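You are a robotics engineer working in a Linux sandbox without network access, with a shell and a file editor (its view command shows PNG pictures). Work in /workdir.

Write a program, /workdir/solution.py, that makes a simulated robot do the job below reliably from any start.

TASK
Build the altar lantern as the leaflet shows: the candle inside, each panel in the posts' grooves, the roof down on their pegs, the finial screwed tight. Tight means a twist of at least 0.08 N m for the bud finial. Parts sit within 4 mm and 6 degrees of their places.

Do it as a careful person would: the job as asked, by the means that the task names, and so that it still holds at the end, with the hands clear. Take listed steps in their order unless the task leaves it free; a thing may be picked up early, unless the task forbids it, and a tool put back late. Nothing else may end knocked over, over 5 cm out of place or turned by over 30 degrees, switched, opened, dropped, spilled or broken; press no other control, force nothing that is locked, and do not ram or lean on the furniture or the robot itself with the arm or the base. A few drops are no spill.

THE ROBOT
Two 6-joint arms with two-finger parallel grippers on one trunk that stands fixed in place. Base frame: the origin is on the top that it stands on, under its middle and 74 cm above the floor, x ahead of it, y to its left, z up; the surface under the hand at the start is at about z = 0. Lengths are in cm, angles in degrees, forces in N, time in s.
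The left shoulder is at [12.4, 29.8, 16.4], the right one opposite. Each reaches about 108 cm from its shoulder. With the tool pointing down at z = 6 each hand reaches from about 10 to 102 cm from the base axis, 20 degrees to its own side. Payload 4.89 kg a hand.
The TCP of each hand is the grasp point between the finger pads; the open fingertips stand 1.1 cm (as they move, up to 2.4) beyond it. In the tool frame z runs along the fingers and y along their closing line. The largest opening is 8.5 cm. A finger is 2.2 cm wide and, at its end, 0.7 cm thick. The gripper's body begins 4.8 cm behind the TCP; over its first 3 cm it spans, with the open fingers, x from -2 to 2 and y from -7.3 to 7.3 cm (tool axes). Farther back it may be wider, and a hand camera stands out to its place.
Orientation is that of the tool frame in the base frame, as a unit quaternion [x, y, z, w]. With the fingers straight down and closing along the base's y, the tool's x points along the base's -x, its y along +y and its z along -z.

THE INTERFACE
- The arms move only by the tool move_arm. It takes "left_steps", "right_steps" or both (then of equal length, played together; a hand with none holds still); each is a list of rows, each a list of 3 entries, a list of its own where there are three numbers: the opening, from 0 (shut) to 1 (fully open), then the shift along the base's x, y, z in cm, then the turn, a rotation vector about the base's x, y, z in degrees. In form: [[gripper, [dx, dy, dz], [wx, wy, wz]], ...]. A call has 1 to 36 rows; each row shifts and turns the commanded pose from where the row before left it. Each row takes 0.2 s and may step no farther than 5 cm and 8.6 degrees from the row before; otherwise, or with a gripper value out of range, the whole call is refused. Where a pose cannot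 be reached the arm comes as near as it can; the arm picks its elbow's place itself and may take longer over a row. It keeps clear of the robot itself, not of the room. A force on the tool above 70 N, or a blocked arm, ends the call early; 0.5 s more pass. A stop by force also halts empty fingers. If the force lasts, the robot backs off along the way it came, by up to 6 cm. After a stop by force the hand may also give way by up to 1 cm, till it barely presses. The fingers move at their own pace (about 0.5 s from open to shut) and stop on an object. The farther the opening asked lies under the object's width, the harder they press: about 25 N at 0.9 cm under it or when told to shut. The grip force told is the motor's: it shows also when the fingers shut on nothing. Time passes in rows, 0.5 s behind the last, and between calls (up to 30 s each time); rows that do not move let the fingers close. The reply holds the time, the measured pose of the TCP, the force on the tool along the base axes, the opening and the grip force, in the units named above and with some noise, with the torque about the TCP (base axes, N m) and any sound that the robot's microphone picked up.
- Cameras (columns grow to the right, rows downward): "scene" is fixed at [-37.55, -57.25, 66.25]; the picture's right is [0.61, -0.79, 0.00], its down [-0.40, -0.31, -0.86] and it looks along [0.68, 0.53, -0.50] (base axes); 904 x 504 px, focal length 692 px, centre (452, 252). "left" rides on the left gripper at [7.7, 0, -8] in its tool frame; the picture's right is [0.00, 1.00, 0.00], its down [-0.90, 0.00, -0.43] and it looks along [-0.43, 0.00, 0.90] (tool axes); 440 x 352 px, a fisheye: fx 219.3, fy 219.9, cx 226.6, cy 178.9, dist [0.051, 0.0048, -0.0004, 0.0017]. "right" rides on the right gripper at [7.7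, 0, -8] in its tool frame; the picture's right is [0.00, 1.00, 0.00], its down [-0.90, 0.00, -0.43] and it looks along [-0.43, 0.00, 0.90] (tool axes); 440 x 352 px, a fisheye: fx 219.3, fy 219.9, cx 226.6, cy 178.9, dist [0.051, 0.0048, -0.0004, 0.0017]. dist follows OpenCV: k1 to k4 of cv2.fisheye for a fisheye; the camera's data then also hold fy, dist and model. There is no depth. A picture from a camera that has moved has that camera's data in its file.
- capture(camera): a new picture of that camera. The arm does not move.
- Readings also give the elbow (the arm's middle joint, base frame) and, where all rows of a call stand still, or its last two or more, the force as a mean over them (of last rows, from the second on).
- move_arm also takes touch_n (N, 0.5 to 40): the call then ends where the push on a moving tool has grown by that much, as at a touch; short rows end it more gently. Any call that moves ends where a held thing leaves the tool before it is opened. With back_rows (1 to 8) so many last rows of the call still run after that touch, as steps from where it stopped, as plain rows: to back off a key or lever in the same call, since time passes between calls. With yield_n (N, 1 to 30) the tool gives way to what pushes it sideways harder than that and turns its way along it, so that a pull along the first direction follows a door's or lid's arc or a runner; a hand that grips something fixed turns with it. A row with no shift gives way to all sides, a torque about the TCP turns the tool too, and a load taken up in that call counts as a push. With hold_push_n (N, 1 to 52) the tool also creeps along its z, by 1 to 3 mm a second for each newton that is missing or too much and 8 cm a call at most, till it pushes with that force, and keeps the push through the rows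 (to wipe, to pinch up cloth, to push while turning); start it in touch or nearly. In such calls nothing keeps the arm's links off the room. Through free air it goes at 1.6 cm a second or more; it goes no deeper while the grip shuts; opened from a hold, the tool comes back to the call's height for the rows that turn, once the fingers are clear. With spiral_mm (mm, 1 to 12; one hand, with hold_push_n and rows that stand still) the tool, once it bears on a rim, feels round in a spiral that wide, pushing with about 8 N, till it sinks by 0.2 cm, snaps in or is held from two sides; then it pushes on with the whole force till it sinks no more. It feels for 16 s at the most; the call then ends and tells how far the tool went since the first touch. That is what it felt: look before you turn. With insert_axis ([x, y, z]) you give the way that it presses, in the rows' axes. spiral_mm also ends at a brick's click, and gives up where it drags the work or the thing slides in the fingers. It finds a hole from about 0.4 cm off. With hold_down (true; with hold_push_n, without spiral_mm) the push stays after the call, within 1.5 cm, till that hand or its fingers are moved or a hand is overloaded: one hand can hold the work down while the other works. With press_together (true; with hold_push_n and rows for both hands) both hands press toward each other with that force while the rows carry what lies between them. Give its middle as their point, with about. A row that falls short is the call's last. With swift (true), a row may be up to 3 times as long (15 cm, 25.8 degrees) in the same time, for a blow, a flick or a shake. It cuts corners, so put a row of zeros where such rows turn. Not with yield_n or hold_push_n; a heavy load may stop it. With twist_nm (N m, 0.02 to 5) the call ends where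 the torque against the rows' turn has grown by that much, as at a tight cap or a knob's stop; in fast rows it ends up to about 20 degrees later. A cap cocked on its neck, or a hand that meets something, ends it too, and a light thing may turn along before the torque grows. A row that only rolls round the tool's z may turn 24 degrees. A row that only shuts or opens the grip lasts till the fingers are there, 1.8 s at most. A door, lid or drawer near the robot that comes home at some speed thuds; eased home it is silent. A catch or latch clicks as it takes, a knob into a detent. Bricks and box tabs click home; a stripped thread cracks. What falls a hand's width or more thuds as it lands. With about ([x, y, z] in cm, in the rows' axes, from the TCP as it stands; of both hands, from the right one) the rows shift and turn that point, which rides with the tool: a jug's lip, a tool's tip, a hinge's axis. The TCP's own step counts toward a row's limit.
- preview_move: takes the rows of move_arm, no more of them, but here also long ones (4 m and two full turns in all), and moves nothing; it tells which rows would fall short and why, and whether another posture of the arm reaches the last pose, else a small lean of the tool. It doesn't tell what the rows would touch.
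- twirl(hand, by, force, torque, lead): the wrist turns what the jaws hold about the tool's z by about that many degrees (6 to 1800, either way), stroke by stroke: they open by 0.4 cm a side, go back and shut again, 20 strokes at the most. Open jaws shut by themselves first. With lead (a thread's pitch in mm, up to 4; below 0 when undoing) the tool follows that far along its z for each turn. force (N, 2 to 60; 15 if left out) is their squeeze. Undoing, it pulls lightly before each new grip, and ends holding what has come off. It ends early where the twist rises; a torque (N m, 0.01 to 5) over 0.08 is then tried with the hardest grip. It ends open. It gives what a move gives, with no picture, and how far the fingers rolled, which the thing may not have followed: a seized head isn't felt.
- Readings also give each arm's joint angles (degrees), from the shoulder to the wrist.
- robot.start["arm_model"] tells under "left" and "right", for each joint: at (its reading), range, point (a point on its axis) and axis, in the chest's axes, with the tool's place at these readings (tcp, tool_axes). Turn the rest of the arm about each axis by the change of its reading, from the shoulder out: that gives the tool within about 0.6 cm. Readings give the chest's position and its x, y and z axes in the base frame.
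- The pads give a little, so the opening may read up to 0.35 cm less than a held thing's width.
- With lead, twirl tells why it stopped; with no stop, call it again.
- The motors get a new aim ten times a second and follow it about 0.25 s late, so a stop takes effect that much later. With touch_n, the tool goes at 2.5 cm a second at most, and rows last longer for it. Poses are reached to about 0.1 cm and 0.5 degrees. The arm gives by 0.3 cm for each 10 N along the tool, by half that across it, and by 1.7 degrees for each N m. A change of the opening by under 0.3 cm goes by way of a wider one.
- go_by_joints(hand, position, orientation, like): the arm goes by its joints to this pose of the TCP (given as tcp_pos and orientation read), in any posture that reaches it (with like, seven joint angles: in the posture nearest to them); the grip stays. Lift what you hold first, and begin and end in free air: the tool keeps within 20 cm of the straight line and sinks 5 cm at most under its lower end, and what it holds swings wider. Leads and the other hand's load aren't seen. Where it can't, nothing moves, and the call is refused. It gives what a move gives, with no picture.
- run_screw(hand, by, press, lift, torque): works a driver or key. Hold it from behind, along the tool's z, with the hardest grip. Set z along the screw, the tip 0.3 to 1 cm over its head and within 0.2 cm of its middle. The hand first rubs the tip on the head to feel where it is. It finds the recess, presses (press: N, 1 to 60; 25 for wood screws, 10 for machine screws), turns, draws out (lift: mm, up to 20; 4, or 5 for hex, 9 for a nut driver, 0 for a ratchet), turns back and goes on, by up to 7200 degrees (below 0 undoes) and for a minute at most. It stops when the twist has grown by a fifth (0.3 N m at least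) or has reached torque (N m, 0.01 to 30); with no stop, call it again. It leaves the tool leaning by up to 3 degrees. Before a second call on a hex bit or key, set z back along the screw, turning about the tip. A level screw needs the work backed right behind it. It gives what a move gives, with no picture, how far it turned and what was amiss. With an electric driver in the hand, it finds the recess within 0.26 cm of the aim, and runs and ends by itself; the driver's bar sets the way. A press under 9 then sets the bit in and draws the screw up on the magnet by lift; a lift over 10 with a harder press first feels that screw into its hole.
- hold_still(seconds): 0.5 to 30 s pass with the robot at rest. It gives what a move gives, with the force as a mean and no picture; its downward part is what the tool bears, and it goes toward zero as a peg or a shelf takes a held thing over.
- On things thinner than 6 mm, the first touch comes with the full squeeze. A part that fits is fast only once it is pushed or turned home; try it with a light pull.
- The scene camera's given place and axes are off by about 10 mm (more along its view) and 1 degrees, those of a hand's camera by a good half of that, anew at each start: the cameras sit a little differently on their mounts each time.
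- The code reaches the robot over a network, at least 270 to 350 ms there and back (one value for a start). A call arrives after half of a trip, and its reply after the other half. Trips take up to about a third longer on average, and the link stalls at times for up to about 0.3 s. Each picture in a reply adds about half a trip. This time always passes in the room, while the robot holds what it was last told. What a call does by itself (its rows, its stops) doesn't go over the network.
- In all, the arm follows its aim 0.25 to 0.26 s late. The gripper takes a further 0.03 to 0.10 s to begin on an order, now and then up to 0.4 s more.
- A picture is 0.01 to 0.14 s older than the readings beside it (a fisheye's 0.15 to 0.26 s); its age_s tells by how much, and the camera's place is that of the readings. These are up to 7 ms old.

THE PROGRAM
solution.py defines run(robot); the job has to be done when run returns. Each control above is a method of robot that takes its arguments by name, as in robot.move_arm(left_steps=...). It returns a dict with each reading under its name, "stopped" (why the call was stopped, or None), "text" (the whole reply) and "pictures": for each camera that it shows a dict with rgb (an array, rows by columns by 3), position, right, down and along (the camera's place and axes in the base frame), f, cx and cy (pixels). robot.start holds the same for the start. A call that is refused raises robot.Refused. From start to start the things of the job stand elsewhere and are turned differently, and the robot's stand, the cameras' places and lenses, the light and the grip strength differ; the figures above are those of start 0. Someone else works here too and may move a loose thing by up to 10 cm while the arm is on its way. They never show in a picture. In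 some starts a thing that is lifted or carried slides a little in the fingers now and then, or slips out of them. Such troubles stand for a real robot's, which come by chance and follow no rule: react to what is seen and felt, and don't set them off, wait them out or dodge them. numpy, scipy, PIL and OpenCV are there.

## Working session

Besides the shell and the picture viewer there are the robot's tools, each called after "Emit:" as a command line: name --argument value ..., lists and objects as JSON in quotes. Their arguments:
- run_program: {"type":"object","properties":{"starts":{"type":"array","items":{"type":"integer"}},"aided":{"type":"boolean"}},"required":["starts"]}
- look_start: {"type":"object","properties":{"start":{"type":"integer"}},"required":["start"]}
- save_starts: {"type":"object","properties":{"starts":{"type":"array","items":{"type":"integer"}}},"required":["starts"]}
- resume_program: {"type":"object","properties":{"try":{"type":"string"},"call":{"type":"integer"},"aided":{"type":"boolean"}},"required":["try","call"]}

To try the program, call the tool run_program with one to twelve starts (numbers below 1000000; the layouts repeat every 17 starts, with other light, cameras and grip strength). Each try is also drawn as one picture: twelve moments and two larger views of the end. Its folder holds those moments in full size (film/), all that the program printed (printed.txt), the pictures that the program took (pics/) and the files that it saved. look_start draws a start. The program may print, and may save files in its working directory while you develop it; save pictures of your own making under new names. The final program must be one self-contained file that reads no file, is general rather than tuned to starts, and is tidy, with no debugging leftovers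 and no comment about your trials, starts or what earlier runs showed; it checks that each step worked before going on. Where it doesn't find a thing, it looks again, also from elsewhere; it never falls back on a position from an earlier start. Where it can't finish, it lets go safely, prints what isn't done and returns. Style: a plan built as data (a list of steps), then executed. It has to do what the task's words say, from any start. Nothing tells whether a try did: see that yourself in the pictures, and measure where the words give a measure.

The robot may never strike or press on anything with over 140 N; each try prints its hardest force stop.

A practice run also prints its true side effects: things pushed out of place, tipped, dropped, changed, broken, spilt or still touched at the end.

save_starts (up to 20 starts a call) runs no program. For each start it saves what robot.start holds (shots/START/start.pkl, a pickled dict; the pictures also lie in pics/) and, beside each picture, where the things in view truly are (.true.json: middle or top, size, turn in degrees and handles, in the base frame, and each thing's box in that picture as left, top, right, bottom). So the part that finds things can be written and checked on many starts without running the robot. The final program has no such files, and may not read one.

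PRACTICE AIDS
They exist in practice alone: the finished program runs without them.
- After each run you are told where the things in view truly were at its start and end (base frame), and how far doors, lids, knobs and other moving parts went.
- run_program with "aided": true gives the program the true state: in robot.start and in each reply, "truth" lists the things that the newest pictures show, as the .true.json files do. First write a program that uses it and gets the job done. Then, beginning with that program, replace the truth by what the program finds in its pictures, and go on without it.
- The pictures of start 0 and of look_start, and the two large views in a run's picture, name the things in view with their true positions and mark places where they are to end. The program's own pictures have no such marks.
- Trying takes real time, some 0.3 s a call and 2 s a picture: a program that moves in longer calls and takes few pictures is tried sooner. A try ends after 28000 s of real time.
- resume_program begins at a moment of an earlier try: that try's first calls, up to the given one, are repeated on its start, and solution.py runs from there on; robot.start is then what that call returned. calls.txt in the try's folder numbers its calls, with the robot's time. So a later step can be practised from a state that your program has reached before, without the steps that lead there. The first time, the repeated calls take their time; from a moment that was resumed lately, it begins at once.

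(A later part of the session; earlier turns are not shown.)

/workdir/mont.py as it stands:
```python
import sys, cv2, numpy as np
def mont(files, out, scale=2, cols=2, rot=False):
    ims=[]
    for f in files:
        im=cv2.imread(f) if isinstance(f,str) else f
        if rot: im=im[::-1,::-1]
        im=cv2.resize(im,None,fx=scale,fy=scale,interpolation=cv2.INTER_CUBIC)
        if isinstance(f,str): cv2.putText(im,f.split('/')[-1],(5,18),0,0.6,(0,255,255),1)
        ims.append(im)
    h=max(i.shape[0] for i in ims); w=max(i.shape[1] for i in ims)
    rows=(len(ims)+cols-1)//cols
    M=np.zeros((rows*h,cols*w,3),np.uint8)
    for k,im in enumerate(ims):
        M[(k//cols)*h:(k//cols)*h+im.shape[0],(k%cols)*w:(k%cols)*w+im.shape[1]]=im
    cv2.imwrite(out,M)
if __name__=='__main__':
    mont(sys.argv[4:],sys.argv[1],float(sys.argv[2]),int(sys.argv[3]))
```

```bash
cd /workdir; cut -c1-200 runs/004_start4/printed.txt | head -82; python3 - <<'E'
from mont import mont
import pickle
O=pickle.load(open('runs/004_start4/explore.pkl','rb'))
ims=[o[2]['pictures'][o[1]]['rgb'][:,:,::-1] for o in O if o[0]!='cal']
mont(ims[2:4],'view/a.png',2,2,True)
mont([i[60:260,120:320] for i in ims[4:]],'view/b.png',3,3,True)
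E
```

```text
go right t=1.9 p=[34.92 -5.06 29.93] err=[-0.08 -0.06 -0.07] rot=[-0.11 -0.23  0.  ] F=[-0.6, -0.1, 0.6] T=[0.01, 0.02, -0.02] w=8.5 g=0.2 stop=None
hold right t=3.3 p=[34.97 -5.06 29.95] err=[-0.03 -0.06 -0.05] rot=[0. 0. 0.] F=[-0.8, -0.2, 0.0] T=[0.04, 0.01, -0.02] w=8.5 g=0.1 stop=None
hold right t=4.6 p=[34.97 -5.06 29.95] err=[-0.03 -0.06 -0.05] rot=[0. 0. 0.] F=[1.1, 0.4, 0.2] T=[-0.01, 0.0, 0.0] w=8.5 g=0.1 stop=None
go right t=6.1 p=[34.97 -5.06 29.95] err=[-0.03 -0.06 -0.05] rot=[0. 0. 0.] F=[-0.2, 0.6, -0.8] T=[0.01, 0.01, 0.02] w=8.5 g=0.1 stop=None
go right t=7.6 p=[34.97 -5.06 29.95] err=[-0.03 -0.06 -0.05] rot=[0. 0. 0.] F=[-0.2, 0.3, 0.1] T=[0.0, 0.01, 0.02] w=8.5 g=0.1 stop=None
go right t=8.7 p=[34.97 -5.06 29.95] err=[-0.08 -0.06 -0.05] rot=[0. 0. 0.] F=[0.5, -0.4, 0.4] T=[-0.03, 0.01, -0.02] w=8.5 g=0.0 stop=None
go right t=9.7 p=[35.13 -5.04 29.93] err=[ 0.03 -0.04 -0.07] rot=[0. 0. 0.] F=[-0.2, 0.2, -0.4] T=[-0.02, -0.01, -0.02] w=8.5 g=0.1 stop=None
hold right t=11.0 p=[35.13 -5.05 29.93] err=[ 0.03 -0.05 -0.07] rot=[0. 0. 0.] F=[-0.3, -0.4, -0.4] T=[0.02, 0.01, 0.03] w=8.5 g=0.1 stop=None
go right t=12.7 p=[36.17 -1.19 15.81] err=[-0.05  0.01 -0.03] rot=[-0.11  0.    0.  ] F=[-0.8, -0.1, 0.0] T=[-0.03, -0.02, 0.0] w=8.5 g=0.2 stop=None
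hold right t=14.1 p=[36.18 -1.2  15.82] err=[-0.04  0.   -0.02] rot=[0. 0. 0.] F=[0.1, 0.7, -0.6] T=[0.02, 0.01, -0.03] w=8.5 g=0.0 stop=None
go right t=17.2 p=[37.18 -2.78 15.77] err=[ 0.07 -0.04 -0.07] rot=[0.3  0.17 0.  ] F=[0.8, -0.4, 0.1] T=[0.03, 0.02, -0.02] w=8.5 g=0.0 stop=None
hold right t=18.6 p=[37.17 -2.77 15.76] err=[ 0.06 -0.03 -0.08] rot=[ 0.24  0.27 -0.25] F=[0.0, 0.1, 0.2] T=[-0.02, 0.0, 0.03] w=8.5 g=0.1 stop=None
go right t=21.6 p=[38.86 -2.68 15.87] err=[-0.03  0.06  0.03] rot=[ 0.21  0.14 -0.1 ] F=[0.5, -0.1, 0.0] T=[-0.05, -0.02, 0.02] w=8.5 g=0.1 stop=None
hold right t=23.0 p=[38.86 -2.69 15.87] err=[-0.03  0.05  0.03] rot=[ 0.21  0.14 -0.26] F=[0.0, -0.4, 0.5] T=[-0.02, 0.02, 0.01] w=8.5 g=0.1 stop=None
go right t=26.0 p=[35.28  2.44 23.08] err=[-0.1   0.17  0.02] rot=[-0.1  -0.06  0.1 ] F=[0.4, -0.3, -0.4] T=[0.01, -0.01, 0.0] w=8.5 g=0.0 stop=None
hold right t=27.3 p=[35.29  2.43 23.07] err=[-0.09  0.16  0.01] rot=[-0.06  0.1   0.16] F=[0.6, -0.3, 0.0] T=[-0.01, 0.0, -0.02] w=8.5 g=0.0 stop=None
go right t=31.1 p=[37.13 -6.9  21.22] err=[-0.09  0.12 -0.04] rot=[ 0.16 -0.28  0.09] F=[0.3, 0.1, -0.2] T=[-0.06, -0.01, 0.0] w=8.5 g=0.0 stop=None
hold right t=32.5 p=[37.11 -6.88 21.22] err=[-0.11  0.14 -0.04] rot=[ 0.05 -0.25  0.34] F=[0.4, 0.6, -0.1] T=[0.02, -0.01, 0.02] w=8.5 g=0.1 stop=None
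go right t=35.6 p=[37.91  0.62 15.79] err=[-0.09  0.04 -0.05] rot=[-0.16  0.16 -0.16] F=[-0.2, -0.2, -0.1] T=[0.01, 0.0, -0.01] w=8.5 g=0.1 stop=None
hold right t=37.0 p=[37.9   0.59 15.79] err=[-0.1   0.01 -0.05] rot=[-0.08  0.08 -0.  ] F=[0.6, -0.8, 0.2] T=[-0.01, 0.02, -0.01] w=8.5 g=0.1 stop=None
go right t=39.8 p=[39.95 -3.09 12.81] err=[0.01 0.05 0.08] rot=[-0.   -0.07  0.2 ] F=[-0.7, -0.1, -0.5] T=[0.01, 0.0, -0.05] w=8.5 g=0.1 stop=None
hold right t=41.2 p=[39.93 -3.07 12.8 ] err=[-0.01  0.07  0.07] rot=[-0.17 -0.12  0.11] F=[0.3, -0.9, -1.0] T=[-0.01, 0.05, -0.02] w=8.5 g=0.0 stop=None
go right t=44.2 p=[32.24 -1.09 14.58] err=[-0.13  0.11  0.01] rot=[ 0.13  0.05 -0.09] F=[-0.3, -0.3, -0.1] T=[0.01, -0.03, 0.0] w=8.5 g=0.1 stop=None
hold right t=45.6 p=[32.24 -1.09 14.58] err=[-0.13  0.11  0.01] rot=[ 0.13  0.05 -0.09] F=[0.2, 0.1, -0.7] T=[0.0, -0.03, 0.01] w=8.5 g=0.1 stop=None
go right t=47.6 p=[35.25 -1.09 11.37] err=[-0.12  0.11  0.04] rot=[0.11 0.11 0.  ] F=[-0.2, 0.7, -0.2] T=[0.0, 0.0, 0.02] w=8.5 g=0.2 stop=None
hold right t=49.0 p=[35.24 -1.1  11.36] err=[-0.13  0.1   0.03] rot=[ 0.11 -0.11  0.  ] F=[-0.3, -0.5, -1.0] T=[0.0, 0.0, 0.02] w=8.5 g=0.2 stop=None
go right t=51.2 p=[32.32 -1.22 18.55] err=[-0.17 -0.02  0.09] rot=[-0.03 -0.43 -0.11] F=[-0.3, -0.7, -0.2] T=[-0.01, -0.03, -0.01] w=8.5 g=0.1 stop=None
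hold right t=52.5 p=[32.36 -1.21 18.58] err=[-0.13 -0.01  0.12] rot=[-0.03  0.04 -0.11] F=[-1.1, -0.6, -0.3] T=[-0.03, 0.03, -0.01] w=8.5 g=0.2 stop=None
 taken
go right t=55.2 p=[34.92 -4.95 29.92] err=[-0.08  0.05 -0.08] rot=[ 0.    0.   -0.23] F=[-0.6, -0.3, -0.1] T=[0.02, 0.0, -0.01] w=8.5 g=0.2 stop=None
go right t=57.6 p=[ 39.98 -24.76  30.09] err=[-0.02  0.24  0.09] rot=[ 0.    0.   -0.23] F=[0.2, 0.6, -0.6] T=[0.01, -0.01, -0.01] w=8.5 g=0.1 stop=None
go left t=60.9 p=[34.86 10.05 29.95] err=[-0.14  0.05 -0.05] rot=[0. 0. 0.] F=[0.3, -0.1, -1.0] T=[0.0, 0.01, -0.04] w=8.53 g=0.0 stop=None
go left t=62.9 p=[36.15 -1.27 16.01] err=[-0.07 -0.07  0.17] rot=[0.23 0.11 0.  ] F=[0.5, 0.0, 0.1] T=[0.01, -0.02, -0.01] w=8.53 g=0.1 stop=None
hold left t=64.3 p=[36.18 -1.22 16.02] err=[-0.04 -0.02  0.18] rot=[0. 0. 0.] F=[0.4, 0.1, 0.4] T=[-0.05, -0.03, 0.02] w=8.53 g=0.1 stop=None
go left t=67.3 p=[37.03  0.38 15.88] err=[-0.08  0.04  0.04] rot=[-0.3   0.17  0.1 ] F=[0.3, 0.1, -0.1] T=[0.01, 0.0, 0.01] w=8.53 g=0.1 stop=None
hold left t=68.7 p=[37.03  0.37 15.89] err=[-0.08  0.03  0.05] rot=[-0.24  0.27  0.25] F=[0.3, -0.2, -0.2] T=[0.04, 0.0, 0.0] w=8.53 g=0.1 stop=None
go left t=71.7 p=[38.84  0.3  15.91] err=[-0.05 -0.04  0.07] rot=[-0.11  0.2   0.  ] F=[-0.1, 0.9, 1.1] T=[0.05, 0.02, -0.02] w=8.53 g=0.1 stop=None
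hold left t=73.2 p=[38.83  0.29 15.92] err=[-0.06 -0.05  0.08] rot=[-0.21  0.14  0.16] F=[0.9, -0.5, -0.8] T=[0.0, -0.04, -0.01] w=8.53 g=0.0 stop=None
go left t=76.3 p=[35.17 11.28 23.11] err=[-0.21 -0.05  0.05] rot=[-0.14  0.21  0.16] F=[0.4, -1.3, 0.2] T=[0.04, 0.06, -0.03] w=8.53 g=0.0 stop=None
hold left t=77.6 p=[35.18 11.25 23.1 ] err=[-0.2  -0.08  0.04] rot=[ 0.02  0.26 -0.  ] F=[0.0, -0.6, 0.8] T=[0.0, 0.0, 0.01] w=8.53 g=0.2 stop=None
go left t=81.4 p=[ 37.05 -11.43  21.18] err=[-0.17 -0.05 -0.08] rot=[0.33 0.09 0.27] F=[-0.6, -0.4, 0.3] T=[-0.01, 0.05, 0.03] w=8.53 g=0.0 stop=None
hold left t=82.8 p=[ 37.07 -11.4   21.21] err=[-0.15 -0.02 -0.05] rot=[0.22 0.06 0.13] F=[-0.1, -0.6, 0.5] T=[-0.01, 0.0, 0.0] w=8.53 g=0.1 stop=None
go left t=85.8 p=[37.85 -3.   15.79] err=[-0.15 -0.02 -0.05] rot=[-0.08  0.08  0.08] F=[0.2, 0.5, 0.2] T=[0.0, 0.0, 0.01] w=8.53 g=0.1 stop=None
hold left t=87.2 p=[37.86 -3.03 15.81] err=[-0.14 -0.05 -0.03] rot=[ 0.    0.   -0.16] F=[0.0, -0.4, 0.4] T=[-0.03, 0.03, 0.0] w=8.53 g=0.0 stop=None
go left t=90.0 p=[39.93  0.86 12.79] err=[-0.01  0.12  0.06] rot=[-0.17 -0.12  0.09] F=[-0.7, 0.1, -0.3] T=[0.0, 0.01, 0.02] w=8.53 g=0.2 stop=None
hold left t=91.3 p=[39.92  0.85 12.78] err=[-0.02  0.11  0.05] rot=[-0.11  0.03  0.06] F=[0.2, 0.6, -0.7] T=[0.0, -0.03, 0.0] w=8.53 g=0.0 stop=None
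go left t=94.3 p=[32.17 -1.16 14.6 ] err=[-0.2   0.04  0.03] rot=[-0.19 -0.2  -0.26] F=[0.4, -0.4, -0.2] T=[-0.03, 0.03, -0.02] w=8.53 g=0.1 stop=None
hold left t=95.7 p=[32.2  -1.16 14.58] err=[-0.17  0.04  0.01] rot=[-0.34 -0.08 -0.06] F=[-0.7, -0.1, -1.1] T=[-0.01, 0.0, 0.01] w=8.53 g=0.1 stop=None
go left t=97.8 p=[35.26 -1.16 11.38] err=[-0.11  0.04  0.05] rot=[-0.11  0.34 -0.23] F=[0.1, 0.8, -0.1] T=[-0.02, 0.01, -0.03] w=8.53 g=0.0 stop=None
hold left t=99.1 p=[35.25 -1.16 11.39] err=[-0.12  0.04  0.06] rot=[-0.11  0.11 -0.11] F=[0.5, 0.0, -1.1] T=[-0.03, -0.02, -0.01] w=8.53 g=0.2 stop=None
go left t=101.3 p=[32.18 -1.18 18.51] err=[-0.31  0.02  0.05] rot=[-0.25 -0.32 -0.06] F=[0.4, -0.1, -0.3] T=[-0.01, 0.0, -0.02] w=8.53 g=0.1 stop=None
hold left t=102.8 p=[32.21 -1.19 18.49] err=[-0.28  0.01  0.03] rot=[-0.16 -0.09 -0.2 ] F=[0.4, 0.1, -0.1] T=[-0.02, 0.01, -0.02] w=8.53 g=0.1 stop=None
 taken
go left t=105.6 p=[34.95 10.02 30.14] err=[-0.05  0.02  0.14] rot=[0.   0.11 0.  ] F=[-0.2, -0.5, 0.5] T=[-0.01, -0.02, 0.03] w=8.53 g=0.1 stop=None
{'name': 'lantern post', 'centre': [22.5, 12.0, 7.0], 'size': [2.0, 2.0, 13.0], 'yaw': 14.0, 'tilt': 0, 'foot_top_z': [0.5, 13.5]}
go left t=107.9 p=[22.3  11.86 19.83] err=[-0.2  -0.14 -0.17] rot=[-0.01  0.11  0.01] F=[-0.5, -0.2, 0.0] T=[0.02, -0.01, 0.01] w=3.54 g=0.1 stop=None
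go left t=109.3 p=[22.34 11.94 15.91] err=[-0.16 -0.06 -0.09] rot=[-0.01  0.11  0.01] F=[0.7, 0.4, -0.6] T=[0.01, 0.0, -0.03] w=3.54 g=0.1 stop=None
go left t=111.7 p=[22.39 11.93 11.34] err=[-0.11 -0.07  0.34] rot=[0.34 0.04 0.01] F=[-0.6, -1.1, 6.4] T=[0.28, 0.07, 0.04] w=3.53 g=0.4 stop=None
go left t=113.9 p=[22.34 11.95 11.26] err=[-0.16 -0.05  0.26] rot=[0.   0.   0.14] F=[0.3, 1.0, 4.8] T=[0.07, -0.05, -0.01] w=1.98 g=39.6 stop=None
hold left t=115.3 p=[22.34 11.95 11.26] err=[-0.16 -0.05  0.26] rot=[0.   0.   0.14] F=[-0.2, 1.6, 3.9] T=[0.07, 0.02, -0.03] w=1.98 g=38.3 stop=None
go left t=117.5 p=[22.35 11.99 11.56] err=[-0.15 -0.01  0.06] rot=[-0.13  0.1   0.01] F=[0.2, -0.2, -0.2] T=[-0.04, 0.0, -0.01] w=1.98 g=38.8 stop=None
hold left t=118.8 p=[22.35 11.99 11.56] err=[-0.15 -0.01  0.06] rot=[-0.13  0.1   0.01] F=[0.4, -0.7, -0.6] T=[-0.02, 0.01, 0.01] w=1.98 g=38.7 stop=None
go left t=121.1 p=[22.36 12.   14.07] err=[-0.14  0.    0.07] rot=[-0.11 -0.01  0.01] F=[-0.1, -0.1, -0.9] T=[-0.04, 0.01, 0.01] w=1.98 g=38.6 stop=None
hold left t=122.5 p=[22.36 12.01 14.06] err=[-0.14  0.01  0.06] rot=[-0.13  0.1   0.01] F=[-0.7, 0.1, -1.1] T=[0.0, 0.0, -0.02] w=1.98 g=38.7 stop=None
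go left t=124.3 p=[22.23 12.07 25.98] err=[-0.27  0.07 -0.02] rot=[-0.01  0.11  0.14] F=[-0.1, 0.5, -0.2] T=[-0.01, -0.02, -0.02] w=1.98 g=38.7 stop=None
hold left t=125.7 p=[22.23 12.07 25.98] err=[-0.27  0.07 -0.02] rot=[-0.13  0.1   0.14] F=[0.3, -0.8, -0.4] T=[-0.01, -0.03, 0.01] w=1.98 g=38.7 stop=None
go left t=127.7 p=[29.8  -0.03 30.03] err=[-0.2  -0.03  0.03] rot=[-0.23 -0.11  0.  ] F=[0.4, -0.7, 0.3] T=[0.05, -0.03, 0.0] w=1.98 g=38.6 stop=None
hold left t=129.1 p=[29.79 -0.02 30.04] err=[-0.21 -0.02  0.04] rot=[-0.23 -0.11  0.  ] F=[-0.6, 0.2, -0.4] T=[-0.03, 0.0, -0.03] w=1.98 g=38.7 stop=None
go right t=133.3 p=[ 30.01 -24.85  20.07] err=[0.01 0.15 0.07] rot=[-0.08  0.08  0.08] F=[0.2, 0.4, 0.2] T=[-0.05, -0.01, -0.01] w=8.5 g=0.1 stop=None
go right t=135.9 p=[ 29.97 -15.79  18.05] err=[-0.03  0.21  0.05] rot=[ 0.01 -0.07  0.15] F=[0.1, 0.3, -0.5] T=[0.0, 0.02, -0.03] w=8.5 g=0.1 stop=None
go right t=137.8 p=[29.83 -6.94 17.04] err=[-0.17  0.06  0.04] rot=[-0.02 -0.03  0.25] F=[0.0, 0.2, -0.8] T=[0.0, 0.04, -0.02] w=8.5 g=0.1 stop=None
hold right t=139.2 p=[29.83 -6.94 17.04] err=[-0.17  0.06  0.04] rot=[-0.02 -0.03  0.25] F=[0.4, -0.8, -0.8] T=[0.0, -0.01, -0.03] w=8.5 g=0.0 stop=None
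go left t=143.4 p=[29.89 -0.01 30.02] err=[-0.11 -0.01  0.02] rot=[ 0.16 -0.   -0.08] F=[-0.2, -0.1, -0.3] T=[-0.01, 0.0, 0.0] w=1.98 g=38.4 stop=None
hold left t=144.8 p=[29.89 -0.01 30.02] err=[-0.11 -0.01  0.02] rot=[ 0.16 -0.   -0.16] F=[0.3, 0.2, -0.1] T=[-0.03, -0.04, 0.04] w=1.98 g=38.8 stop=None
go left t=149.0 p=[29.87 -0.01 29.92] err=[-0.13 -0.01 -0.08] rot=[-0.11 -0.11  0.23] F=[0.4, -0.3, -0.7] T=[-0.02, -0.01, -0.02] w=1.98 g=38.9 stop=None
go left t=152.7 p=[29.76  0.05 30.01] err=[-0.24  0.05  0.01] rot=[-0.16  0.32  0.16] F=[-0.5, -0.4, 0.3] T=[-0.01, 0.01, 0.01] w=1.98 g=39.2 stop=None
hold left t=154.0 p=[29.76  0.05 30.01] err=[-0.24  0.05  0.01] rot=[-0.16  0.32  0.16] F=[-0.5, -0.2, -0.9] T=[-0.01, -0.02, -0.01] w=1.98 g=38.9 stop=None
go left t=158.3 p=[29.94  0.01 30.01] err=[-0.06  0.01  0.01] rot=[-0.11  0.   -0.34] F=[-0.2, -1.0, 0.4] T=[-0.01, 0.0, -0.02] w=1.98 g=39.0 stop=None
go right t=160.4 p=[ 29.95 -19.94  22.  ] err=[-0.05  0.06  0.  ] rot=[ 0.12 -0.03  0.25] F=[0.6, 0.0, -0.7] T=[-0.02, 0.03, 0.0] w=8.5 g=0.0 stop=None
go right t=164.3 p=[ 34.9  -27.9   28.02] err=[-0.1   0.1   0.02] rot=[-0.11 -0.11  0.23] F=[-0.1, -0.5, 0.9] T=[0.0, 0.0, 0.03] w=8.5 g=0.0 stop=None
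```

View /workdir/view/a.png

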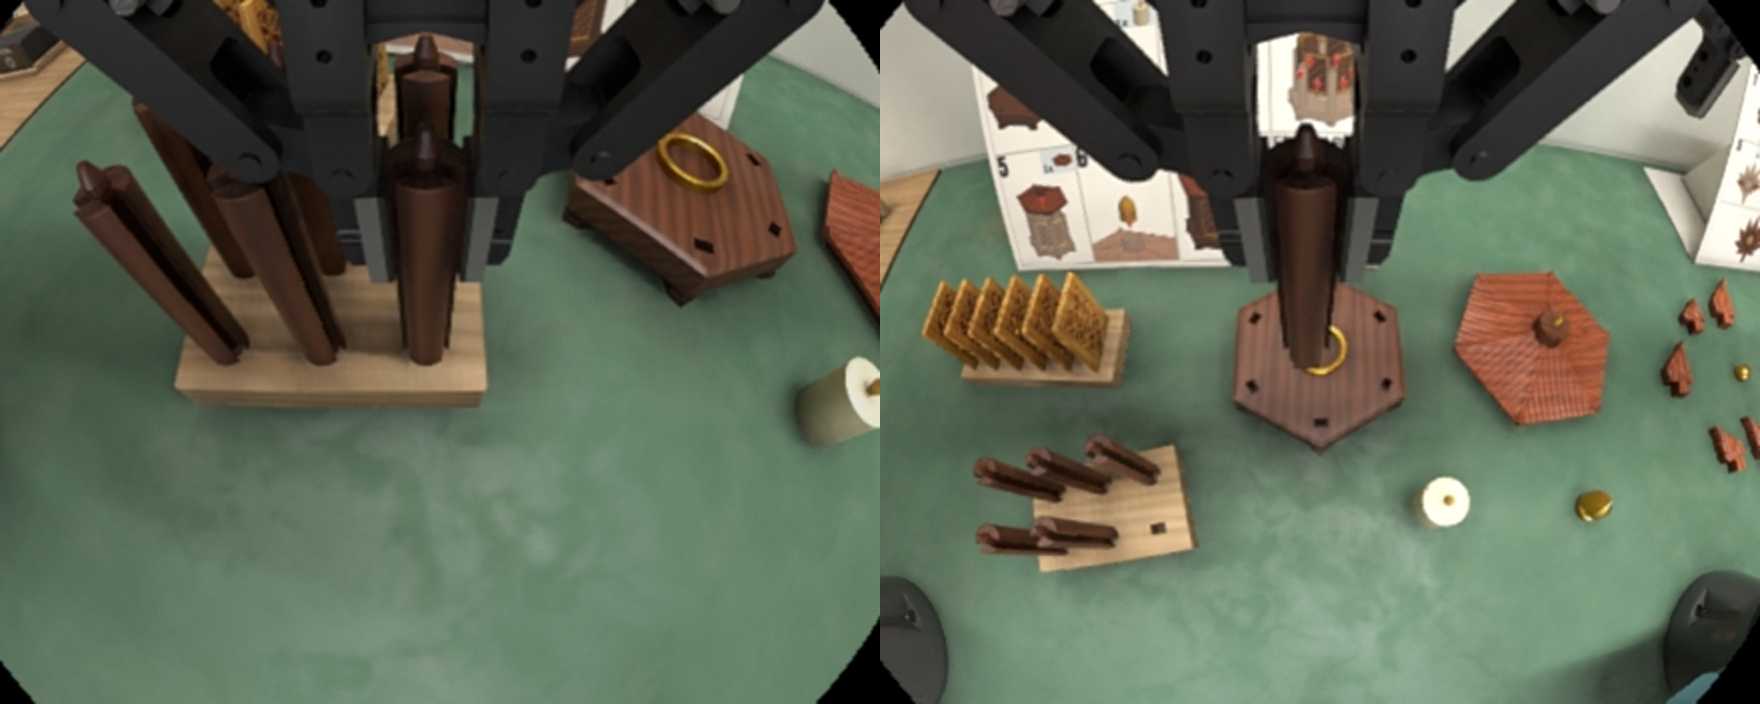

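View /workdir/view/b.png

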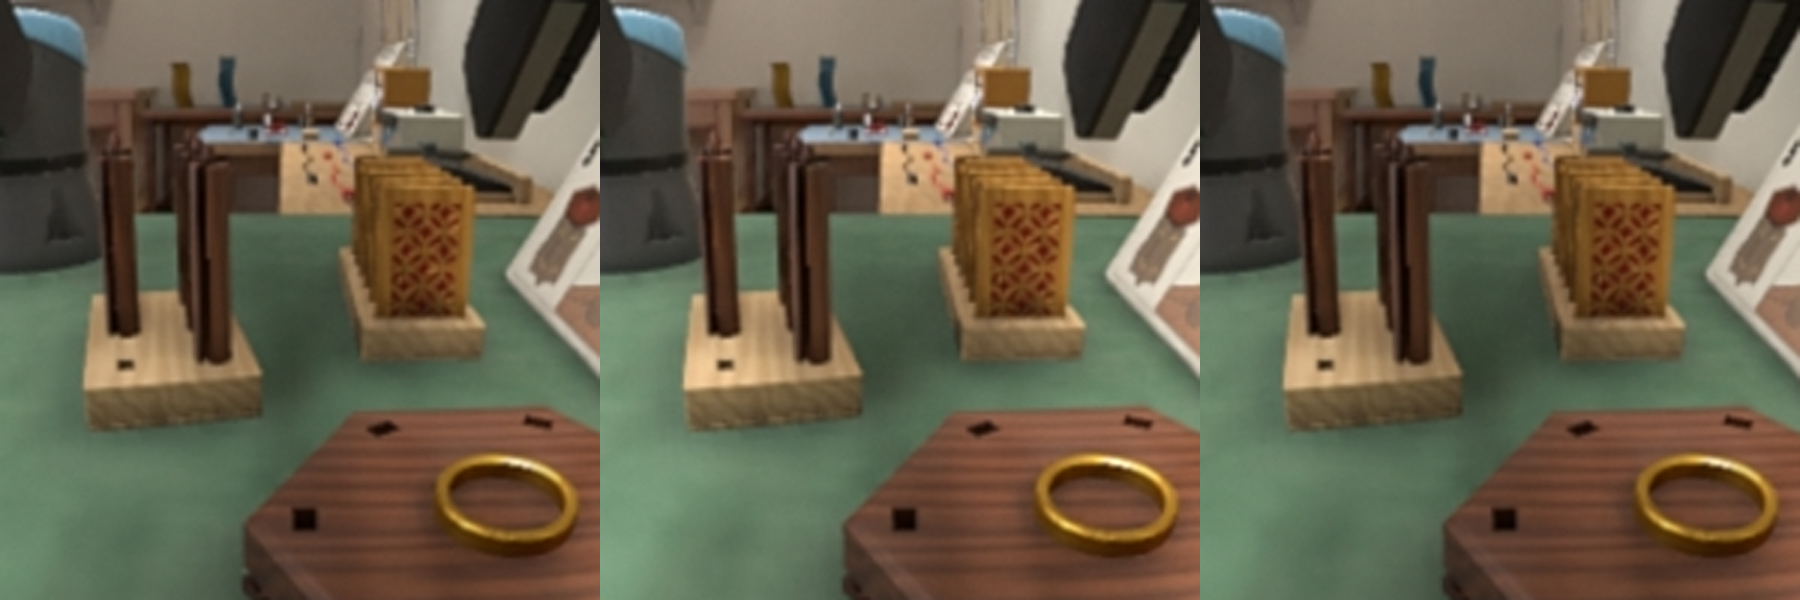

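```bash
cd /workdir; python3 - <<'E'
from mont import mont
import pickle
O=pickle.load(open('runs/004_start4/explore.pkl','rb'))
ims=[o[2]['pictures'][o[1]]['rgb'][:,:,::-1] for o in O if o[0]!='cal']
mont([ims[1]]+ims[4:],'view/a.png',2,2,True)
print({k:v for k,v in O[0][2]['pictures']['right'].items() if k!='rgb'}, O[0][2]['taken'])
print(O[1][3]['right_orientation'], {k:v for k,v in O[1][2]['pictures']['right'].items() if k!='rgb'})
E
```

```text
{'position': array([28.57, -1.23, 23.86]), 'right': array([-2.0e-04,  1.0e+00,  2.6e-03]), 'down': array([ 0.9024, -0.001 ,  0.431 ]), 'along': array([ 0.431 ,  0.0024, -0.9024]), 'f': 219.3, 'cx': 226.6, 'cy': 178.9, 'fy': 219.9, 'dist': array([ 0.051 ,  0.0048, -0.0004,  0.0017]), 'model': 'fisheye', 'age_s': 0.175} 
[-0.498, 0.867, 0.003, -0.001] {'position': array([33.37, -9.49, 23.77]), 'right': array([-0.8643,  0.5028,  0.0059]), 'down': array([0.4554, 0.7778, 0.4331]), 'along': array([ 0.2133,  0.3771, -0.9013]), 'f': 219.3, 'cx': 226.6, 'cy': 178.9, 'fy': 219.9, 'dist': array([ 0.051 ,  0.0048, -0.0004,  0.0017]), 'model': 'fisheye', 'age_s': 0.182}
```

View /workdir/view/a.png

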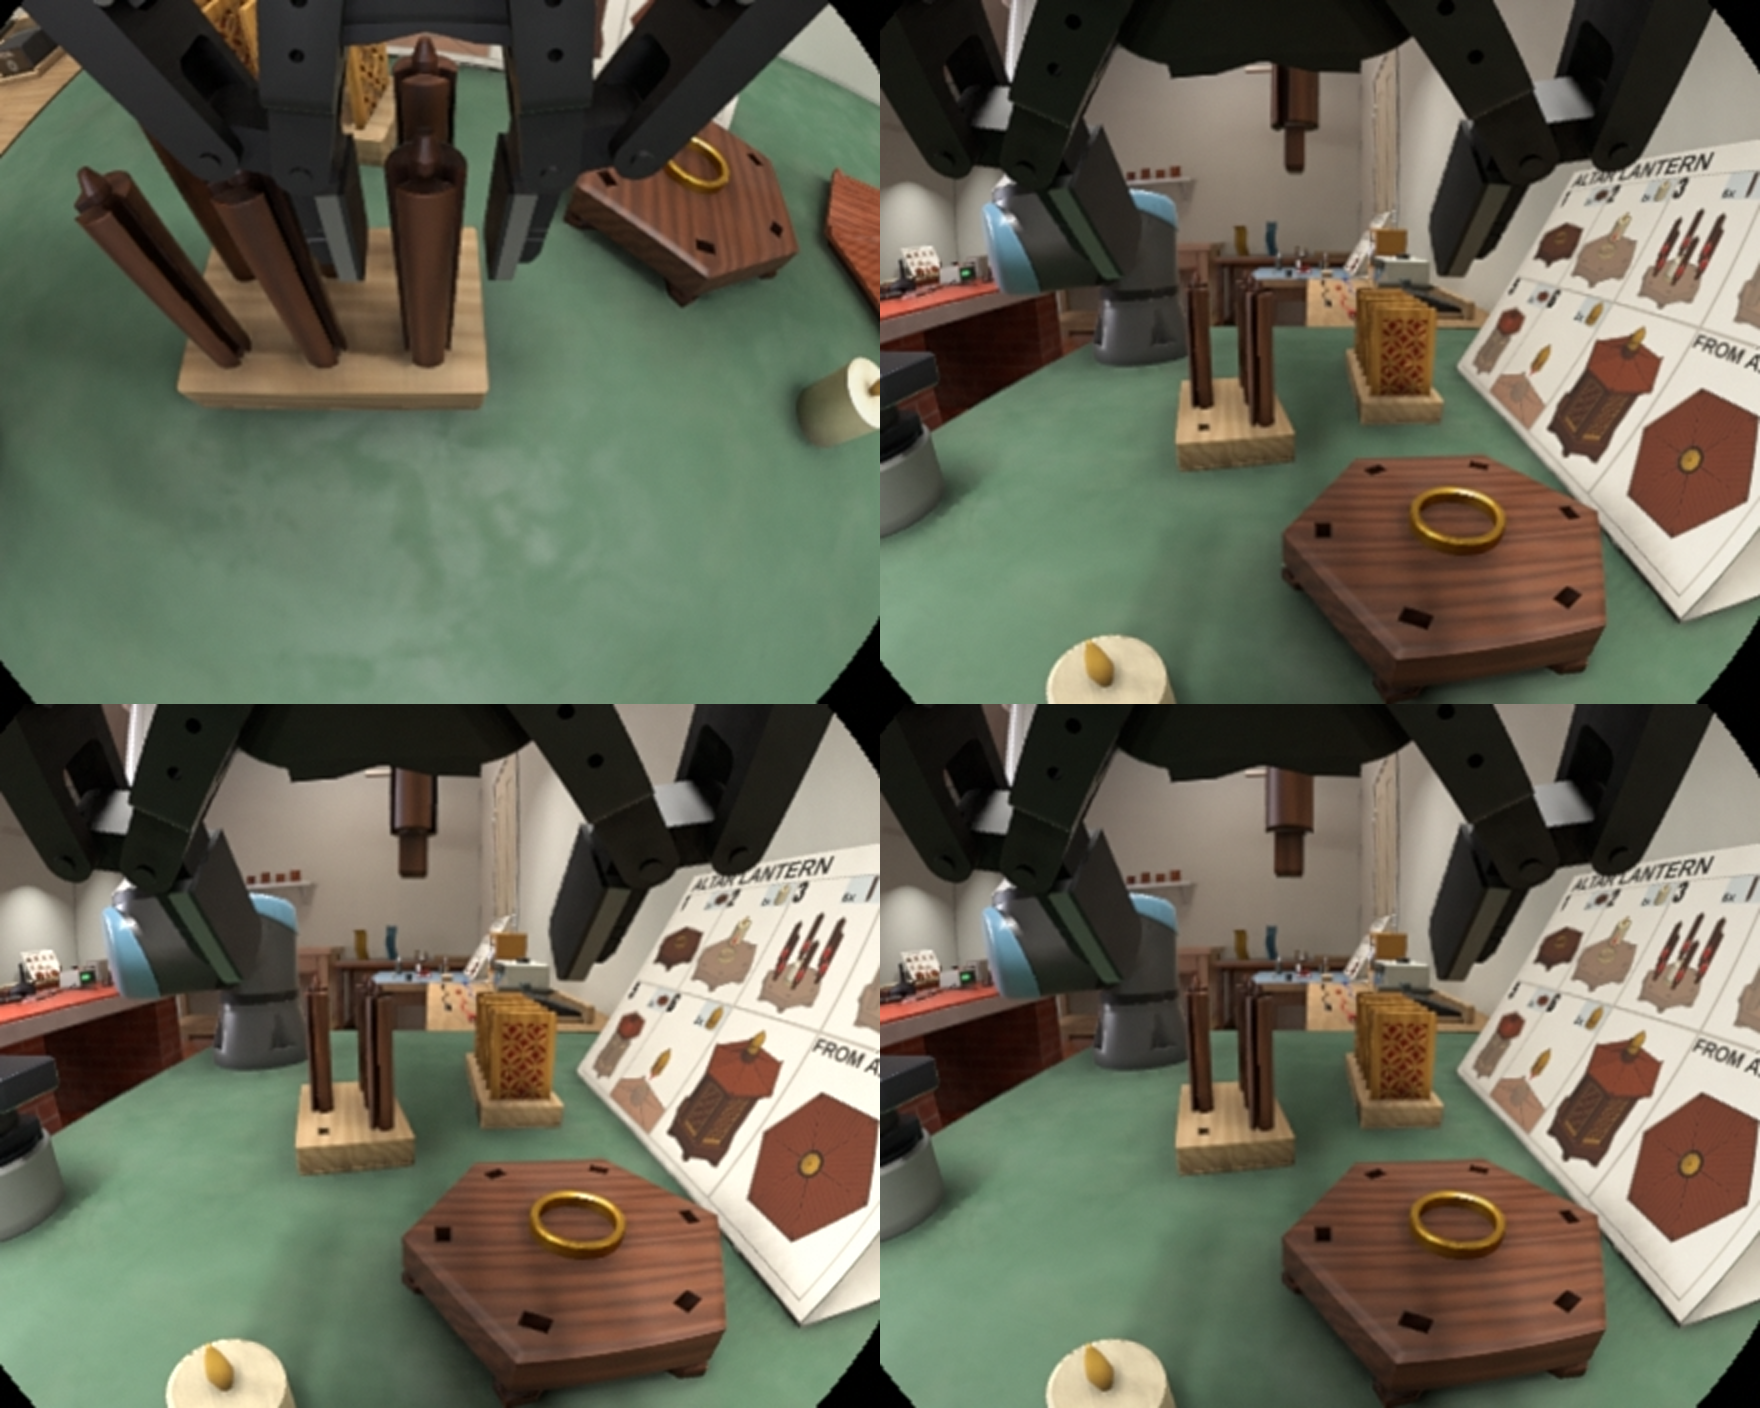

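```bash
cd /workdir; cat > cal1.py <<'E'
import pickle, numpy as np, cv2, sys
from scipy.spatial.transform import Rotation as Rot
from scipy.optimize import least_squares
np.set_printoptions(precision=3, suppress=True, linewidth=200)
O=pickle.load(open('runs/004_start4/explore.pkl','rb'))
def camR(p):
    M=np.array([p['right'],p['down'],p['along']]).T
    U,_,V=np.linalg.svd(M); return U@V
def proj(p,X,e=np.zeros(6),k=np.zeros(5)):
    R=camR(p); c=p['position']+R@e[:3]; R=R@Rot.from_rotvec(e[3:],degrees=True).as_matrix()
    q=(X-c)@R; r=np.hypot(q[...,0],q[...,1]); th=np.arctan2(r,q[...,2]); d=p['dist']
    td=th*(1+(d[0]+k[4])*th**2+d[1]*th**4+d[2]*th**6+d[3]*th**8)
    return np.stack([(p['f']+k[0])*td*q[...,0]/r+p['cx']+k[2],(p['fy']+k[1])*td*q[...,1]/r+p['cy']+k[3]],-1)
def mort(b):
    a=np.radians(b[2]+60*np.arange(6)); return np.stack([b[0]+b[4]*np.cos(a),b[1]+b[4]*np.sin(a),np.full(6,b[3])],-1)
def rect(p,c,e,half=1.4,res=0.04):
    g=np.arange(-half,half+1e-6,res); X,Y=np.meshgrid(g,g)
    P=np.stack([c[0]+X,c[1]+Y,np.full_like(X,c[2])],-1); uv=proj(p,P,e).astype(np.float32)
    return cv2.remap(p['rgb'].astype(np.float32),uv[...,0],uv[...,1],cv2.INTER_CUBIC),P
b0=np.array([38.0,-1.2,1,3.5,6.3])
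for side in ('right','left'):
    V=[o for o in O if o[0]=='cal' and o[1]==side]
    # mount in the tool frame
    for o in V[:3]:
        p=o[2]['pictures'][side]; Rt=Rot.from_quat(o[3][side+'_orientation'])
        print(Rt.inv().apply(p['position']-o[3][side+'_tcp_pos']), Rt.inv().apply(p['along']))
    e=np.zeros(6); b=b0.copy()
    for it in range(4):
        obs=[];tiles=[]
        for vi,o in enumerate(V):
            p=o[2]['pictures'][side]; row=[]
            for k,c in enumerate(mort(b)):
                im,P=rect(p,c,e,1.6 if it==0 else 1.0); g=im[...,0]
                row.append(cv2.resize(im,(80,80)))
                gs=cv2.GaussianBlur(g,(0,0),4); hi=np.median(g); 
                n=g.shape[0]; m=n//5; sub=gs[m:-m,m:-m]; j,i=np.unravel_index(sub.argmin(),sub.shape); j+=m;i+=m; lo=gs[j,i]
                mask=(g<(hi+lo)/2).astype(np.uint8); nl,lab=cv2.connectedComponents(mask); mk=lab==lab[j,i]
                A=mk.sum()*0.04**2
                if not(0.7<A<1.3): continue
                obs.append((vi,k,proj(p,P[mk].mean(0),e),A))
            tiles.append(np.hstack(row))
        def res(x,full=False):
            bb=x[6:11]; M=mort(bb); k=x[11:16] if len(x)>11 else np.zeros(5)
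            return np.concatenate([proj(V[vi][2]['pictures'][side],M[kk],x[:6],k)-uv for vi,kk,uv,A in obs])
        s=least_squares(res,np.r_[e,b],loss='soft_l1',f_scale=0.5); e=s.x[:6]; b=s.x[6:]
        print(side,len(obs),'rms',np.sqrt(np.mean(s.fun**2)),'e',e,'b',b,np.mean([o[3] for o in obs]))
    r=s.fun.reshape(-1,2)
    for vi in range(len(V)):
        rr=r[[o[0]==vi for o in obs]]; print('  view',vi,len(rr),rr.mean(0),rr.std(0))
    s=least_squares(res,np.r_[e,b,np.zeros(5)],loss='soft_l1',f_scale=0.5); print('intr rms',np.sqrt(np.mean(s.fun**2)),s.x)
    cv2.imwrite(f'view/m_{side}.png',np.clip(np.vstack(tiles)[:,:,::-1]*1.5,0,255))
E
python3 cal1.py
```

```text
[ 7.61 -0.03 -8.04] [-0.431  0.002  0.902]
[ 7.709 -0.054 -8.02 ] [-0.432  0.     0.902]
[ 7.746 -0.032 -8.035] [-0.432 -0.002  0.902]
right 56 rms 0.19886477134736716 e [-0.641  0.345 -0.441 -0.106  0.077 -0.326] b [38.018 -1.127  0.547  3.228  6.578] 0.7836285714285715
right 60 rms 0.19571029468501444 e [-0.631  0.348 -0.443 -0.098  0.054 -0.32 ] b [38.02  -1.129  0.519  3.225  6.579] 0.84904
right 60 rms 0.19433795243927438 e [-0.632  0.348 -0.444 -0.098  0.055 -0.317] b [38.019 -1.129  0.518  3.227  6.579] 0.84936
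right 60 rms 0.19416372717830893 e [-0.63   0.349 -0.445 -0.097  0.052 -0.318] b [38.02  -1.129  0.516  3.227  6.579] 0.8493333333333334
  view 0 6 [ 0.111 -0.239] [0.106 0.15 ]
  view 1 6 [-0.019  0.137] [0.105 0.072]
  view 2 6 [-0.077  0.012] [0.167 0.09 ]
  view 3 6 [-0.126 -0.158] [0.104 0.048]
  view 4 6 [-0.012  0.06 ] [0.218 0.103]
  view 5 6 [0.045 0.084] [0.089 0.22 ]
  view 6 6 [-0.093  0.143] [0.316 0.263]
  view 7 6 [0.127 0.065] [0.117 0.092]
  view 8 6 [-0.04  -0.028] [0.105 0.242]
  view 9 6 [ 0.047 -0.069] [0.245 0.112]
intr rms 0.18747274600760996 [-0.628  0.354 -0.288  0.145  0.161 -0.316 38.019 -1.13   0.514  3.227  6.57  -1.141 -1.591  0.42  -0.866  0.007]
[ 7.68 -0.04 -8.  ] [-0.43   0.002  0.903]
[ 7.667  0.006 -8.03 ] [-0.429  0.003  0.903]
[ 7.715  0.024 -8.015] [-0.428 -0.001  0.904]
left 60 rms 0.24189827778425438 e [ 0.071 -0.115 -0.201  0.213 -0.125  0.162] b [37.98  -1.149  0.727  3.199  6.563] 0.8067466666666667
left 60 rms 0.24600256518202404 e [ 0.072 -0.118 -0.201  0.201 -0.123  0.167] b [37.98  -1.148  0.709  3.205  6.561] 0.8217066666666667
left 60 rms 0.24483072616047438 e [ 0.071 -0.118 -0.201  0.203 -0.122  0.166] b [37.98  -1.149  0.713  3.203  6.562] 0.82128
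left 60 rms 0.24503654311636944 e [ 0.071 -0.118 -0.201  0.202 -0.123  0.165] b [37.98  -1.149  0.713  3.204  6.562] 0.8213333333333334
  view 0 6 [ 0.167 -0.179] [0.363 0.257]
  view 1 6 [-0.051 -0.119] [0.1   0.164]
  view 2 6 [0.135 0.104] [0.148 0.118]
  view 3 6 [-0.056  0.162] [0.111 0.048]
  view 4 6 [ 0.145 -0.055] [0.179 0.156]
  view 5 6 [-0.119 -0.114] [0.219 0.113]
  view 6 6 [-0.065  0.303] [0.124 0.267]
  view 7 6 [0.004 0.14 ] [0.122 0.147]
  view 8 6 [ 0.029 -0.049] [0.208 0.227]
  view 9 6 [-0.065 -0.208] [0.402 0.259]
intr rms 0.24147724298523085 [ 0.071 -0.114 -0.134  0.905 -0.242  0.171 37.98  -1.148  0.706  3.205  6.563 -0.745 -0.907 -0.453 -2.621  0.005][ WARN:0@4.389] global loadsave.cpp:1063 imwrite_ Unsupported depth image for selected encoder is fallbacked to CV_8U.
```

```bash
cd /workdir; cat > t.py <<'E'
import pickle, numpy as np, glob
from scipy.spatial.transform import Rotation as Rot
np.set_printoptions(precision=3, suppress=True, linewidth=200)
O=pickle.load(open('runs/004_start4/explore.pkl','rb'))
def camR(p):
    M=np.array([p['right'],p['down'],p['along']]).T
    U,_,V=np.linalg.svd(M); return U@V
a=np.radians(25.5)
M=np.array([[0,1,0],[-np.cos(a),0,-np.sin(a)],[-np.sin(a),0,np.cos(a)]]).T
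def show(p,r,side):
    Rt=Rot.from_quat(r[side+'_orientation']); Rc=Rot.from_matrix(camR(p)@M.T)
    print(side, Rc.inv().apply(p['position']-r[side+'_tcp_pos']), 'world diff', p['position']-Rc.apply([7.7,0,-8])-r[side+'_tcp_pos'], np.degrees((Rt.inv()*Rc).as_rotvec()), r[side+'_joint angles'])
for o in O:
    if o[0]=='tenon': continue
    show(o[2]['pictures'][o[1]],o[3],o[1])
for f in sorted(glob.glob('shots/*/start.pkl'))[:8]:
    s=pickle.load(open(f,'rb'))
    for side in ('left','right'): show(s['pictures'][side],s,side)
E
python3 t.py
```

```text
right [ 7.606 -0.008 -8.044] world diff [ 0.094 -0.008  0.044] [-0.149 -0.03  -0.009] [38.2, 6.0, 0.0, 112.4, 118.4, 90.0, 38.2]
right [ 7.696 -0.048 -8.033] world diff [ 0.043 -0.02   0.033] [ 0.019 -0.096 -0.066] [35.9, 5.2, 0.0, 113.4, 118.5, 89.7, -24.0]
right [ 7.733 -0.05  -8.047] world diff [ 0.06  -0.004  0.047] [ 0.102 -0.093  0.031] [34.8, 6.6, 0.0, 111.6, 118.2, 89.8, -84.9]
right [ 7.654 -0.048 -8.038] world diff [0.065 0.016 0.038] [-0.006 -0.085 -0.067] [42.0, 5.5, 0.0, 101.5, 106.8, 90.0, -18.2]
right [ 7.63   0.023 -7.993] world diff [ 0.072 -0.015 -0.006] [-0.18   0.092  0.088] [31.9, -2.7, 0.0, 112.8, 110.4, 90.1, 61.6]
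right [ 7.707  0.055 -7.994] world diff [ 0.054  0.007 -0.006] [-0.018  0.128 -0.025] [38.6, 9.3, 0.0, 108.5, 117.7, 90.0, 128.6]
right [ 7.696  0.04  -8.03 ] world diff [0.038 0.018 0.027] [-0.064  0.114 -0.006] [24.6, 9.9, 0.0, 113.3, 115.8, 71.0, 68.3]
right [ 7.631  0.007 -7.999] world diff [0.065 0.007 0.022] [-0.134 -0.007 -0.02 ] [48.6, 2.4, 0.0, 124.9, 140.5, 104.4, 47.0]
right [ 7.63   0.034 -8.019] world diff [0.07  0.033 0.02 ] [-0.13   0.044  0.005] [39.0, 8.9, 0.0, 116.8, 125.8, 90.0, 39.0]
right [ 7.625 -0.005 -8.045] world diff [ 0.087 -0.005  0.008] [-0.149 -0.105 -0.119] [33.8, 10.0, 0.0, 101.2, 89.6, 76.1, 31.2]
left [ 7.683 -0.022 -7.998] world diff [ 0.017 -0.022 -0.003] [-0.138  0.019  0.008] [40.4, 8.5, 0.0, 109.2, 117.7, 90.0, 40.4]
left [ 7.681  0.029 -8.017] world diff [ 0.035 -0.002  0.017] [-0.161  0.093 -0.   ] [38.2, 7.5, 0.0, 110.6, 118.0, 89.7, -21.5]
left [ 7.742  0.014 -7.989] world diff [ 0.033  0.029 -0.011] [ 0.079  0.191 -0.008] [37.0, 9.0, 0.0, 108.8, 117.8, 89.8, -82.8]
left [ 7.671 -0.006 -8.001] world diff [ 0.009 -0.029  0.001] [-0.099  0.152 -0.035] [28.0, -9.9, 0.0, 116.1, 105.9, 89.9, -31.9]
left [ 7.677 -0.014 -8.024] world diff [ 0.027 -0.001  0.024] [-0.046 -0.044  0.048] [47.3, 17.6, 0.0, 89.4, 106.8, 90.1, 77.4]
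left [ 7.739 -0.027 -8.02 ] world diff [ 0.027 -0.039  0.02 ] [ 0.011 -0.076 -0.048] [40.6, 11.8, 0.0, 105.5, 117.4, 90.0, 130.5]
left [ 7.718 -0.017 -8.017] world diff [ 0.005 -0.02   0.022] [-0.021 -0.13  -0.104] [26.8, 11.7, 0.0, 111.4, 116.6, 70.5, 70.8]
left [ 7.68  -0.015 -7.989] world diff [ 0.022 -0.015 -0.004] [-0.183  0.044  0.156] [50.5, 5.0, 0.0, 122.0, 140.0, 104.8, 48.8]
left [ 7.68   0.005 -8.021] world diff [0.02  0.005 0.021] [-0.144  0.027  0.029] [40.9, 11.2, 0.0, 113.8, 125.0, 89.8, 40.7]
left [ 7.675 -0.016 -8.014] world diff [ 0.029 -0.016  0.002] [-0.04  -0.031 -0.08 ] [36.0, 12.2, 0.0, 98.7, 90.0, 75.3, 33.1]
left [ 7.684 -0.022 -8.045] world diff [ 0.021 -0.017  0.045] [-0.114 -0.075 -0.022] [38.4, -19.4, 0.0, 134.1, 114.6, 89.9, 52.4]
left [ 7.66  -0.004 -8.039] world diff [0.04  0.006 0.039] [-0.21  -0.022 -0.04 ] [38.5, -14.7, 0.0, 138.7, 123.6, 90.3, 52.6]
left [ 7.679  0.013 -8.002] world diff [0.017 0.018 0.002] [-0.114 -0.087  0.083] [38.4, -15.0, 0.0, 139.1, 124.2, 90.0, 52.5]
left [ 7.648  0.011 -8.012] world diff [0.052 0.011 0.012] [-0.204  0.026 -0.033] [44.3, -3.6, 0.0, 100.3, 96.9, 90.0, 44.4]
left [ 7.704  0.064 -7.995] world diff [-0.004  0.064 -0.005] [-0.029 -0.04  -0.073] [-27.8, -9.5, 0.0, 106.7, 97.2, 90.0, -27.8]
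right [ 7.762  0.032 -8.028] world diff [-0.062  0.032  0.027] [-0.036 -0.055 -0.054] [22.4, 14.7, 0.0, 86.6, 101.3, 90.0, 22.4]
left [ 7.656  0.017 -8.014] world diff [0.044 0.017 0.014] [0.034 0.045 0.062] [-14.8, -7.2, 0.0, 105.9, 98.6, 90.0, -14.8]
right [ 7.842  0.048 -7.958] world diff [-0.142  0.049 -0.042] [0.01  0.014 0.074] [22.7, 14.6, 0.0, 83.9, 98.5, 90.0, 22.7]
left [ 7.684  0.025 -8.006] world diff [0.016 0.025 0.006] [0.068 0.103 0.042] [-3.1, 2.1, 0.0, 88.0, 90.2, 90.0, -3.1]
right [ 7.681  0.055 -7.99 ] world diff [ 0.019  0.055 -0.01 ] [0.061 0.078 0.05 ] [17.3, 8.1, 0.0, 86.0, 94.1, 90.0, 17.3]
left [ 7.725  0.013 -8.034] world diff [-0.025  0.013  0.034] [ 0.054 -0.032  0.071] [-35.2, -8.8, 0.0, 96.9, 88.1, 90.0, -35.2]
right [ 7.765 -0.024 -8.034] world diff [-0.065 -0.024  0.034] [ 0.04  -0.032  0.063] [34.3, 14.4, 0.0, 85.0, 99.4, 90.0, 34.3]
left [ 7.68  -0.028 -8.02 ] world diff [ 0.02  -0.028  0.02 ] [-0.047  0.001  0.031] [-18.3, 7.5, 0.0, 87.2, 94.8, 90.0, -18.3]
right [ 7.608 -0.037 -8.012] world diff [ 0.092 -0.037  0.012] [-0.056 -0.012  0.039] [17.4, 8.2, 0.0, 86.3, 94.6, 90.0, 17.4]
left [ 7.661 -0.033 -8.029] world diff [ 0.039 -0.033  0.029] [0.018 0.006 0.004] [-50.0, -7.9, 0.0, 95.8, 88.0, 90.0, -50.0]
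right [ 7.65  -0.004 -8.05 ] world diff [ 0.05  -0.004  0.05 ] [0.015 0.001 0.012] [33.7, 13.4, 0.0, 83.4, 96.8, 90.0, 33.7]
left [ 7.7    0.059 -8.011] world diff [0.    0.059 0.011] [-0.001  0.07  -0.066] [-14.5, 6.0, 0.0, 97.0, 102.9, 90.0, -14.5]
right [ 7.74   0.05  -8.061] world diff [-0.04   0.05   0.061] [-0.013  0.07  -0.063] [16.8, 7.5, 0.0, 83.7, 91.2, 90.0, 16.8]
left [ 7.721  0.037 -8.029] world diff [-0.021  0.037  0.029] [0.024 0.009 0.036] [18.4, 9.2, 0.0, 81.7, 90.9, 90.0, 18.5]
right [ 7.212 -0.033 -6.908] world diff [ 0.487 -0.034 -1.093] [0.005 0.019 0.021] [-12.5, -3.4, 0.0, 97.1, 93.8, 90.1, -12.5]
```

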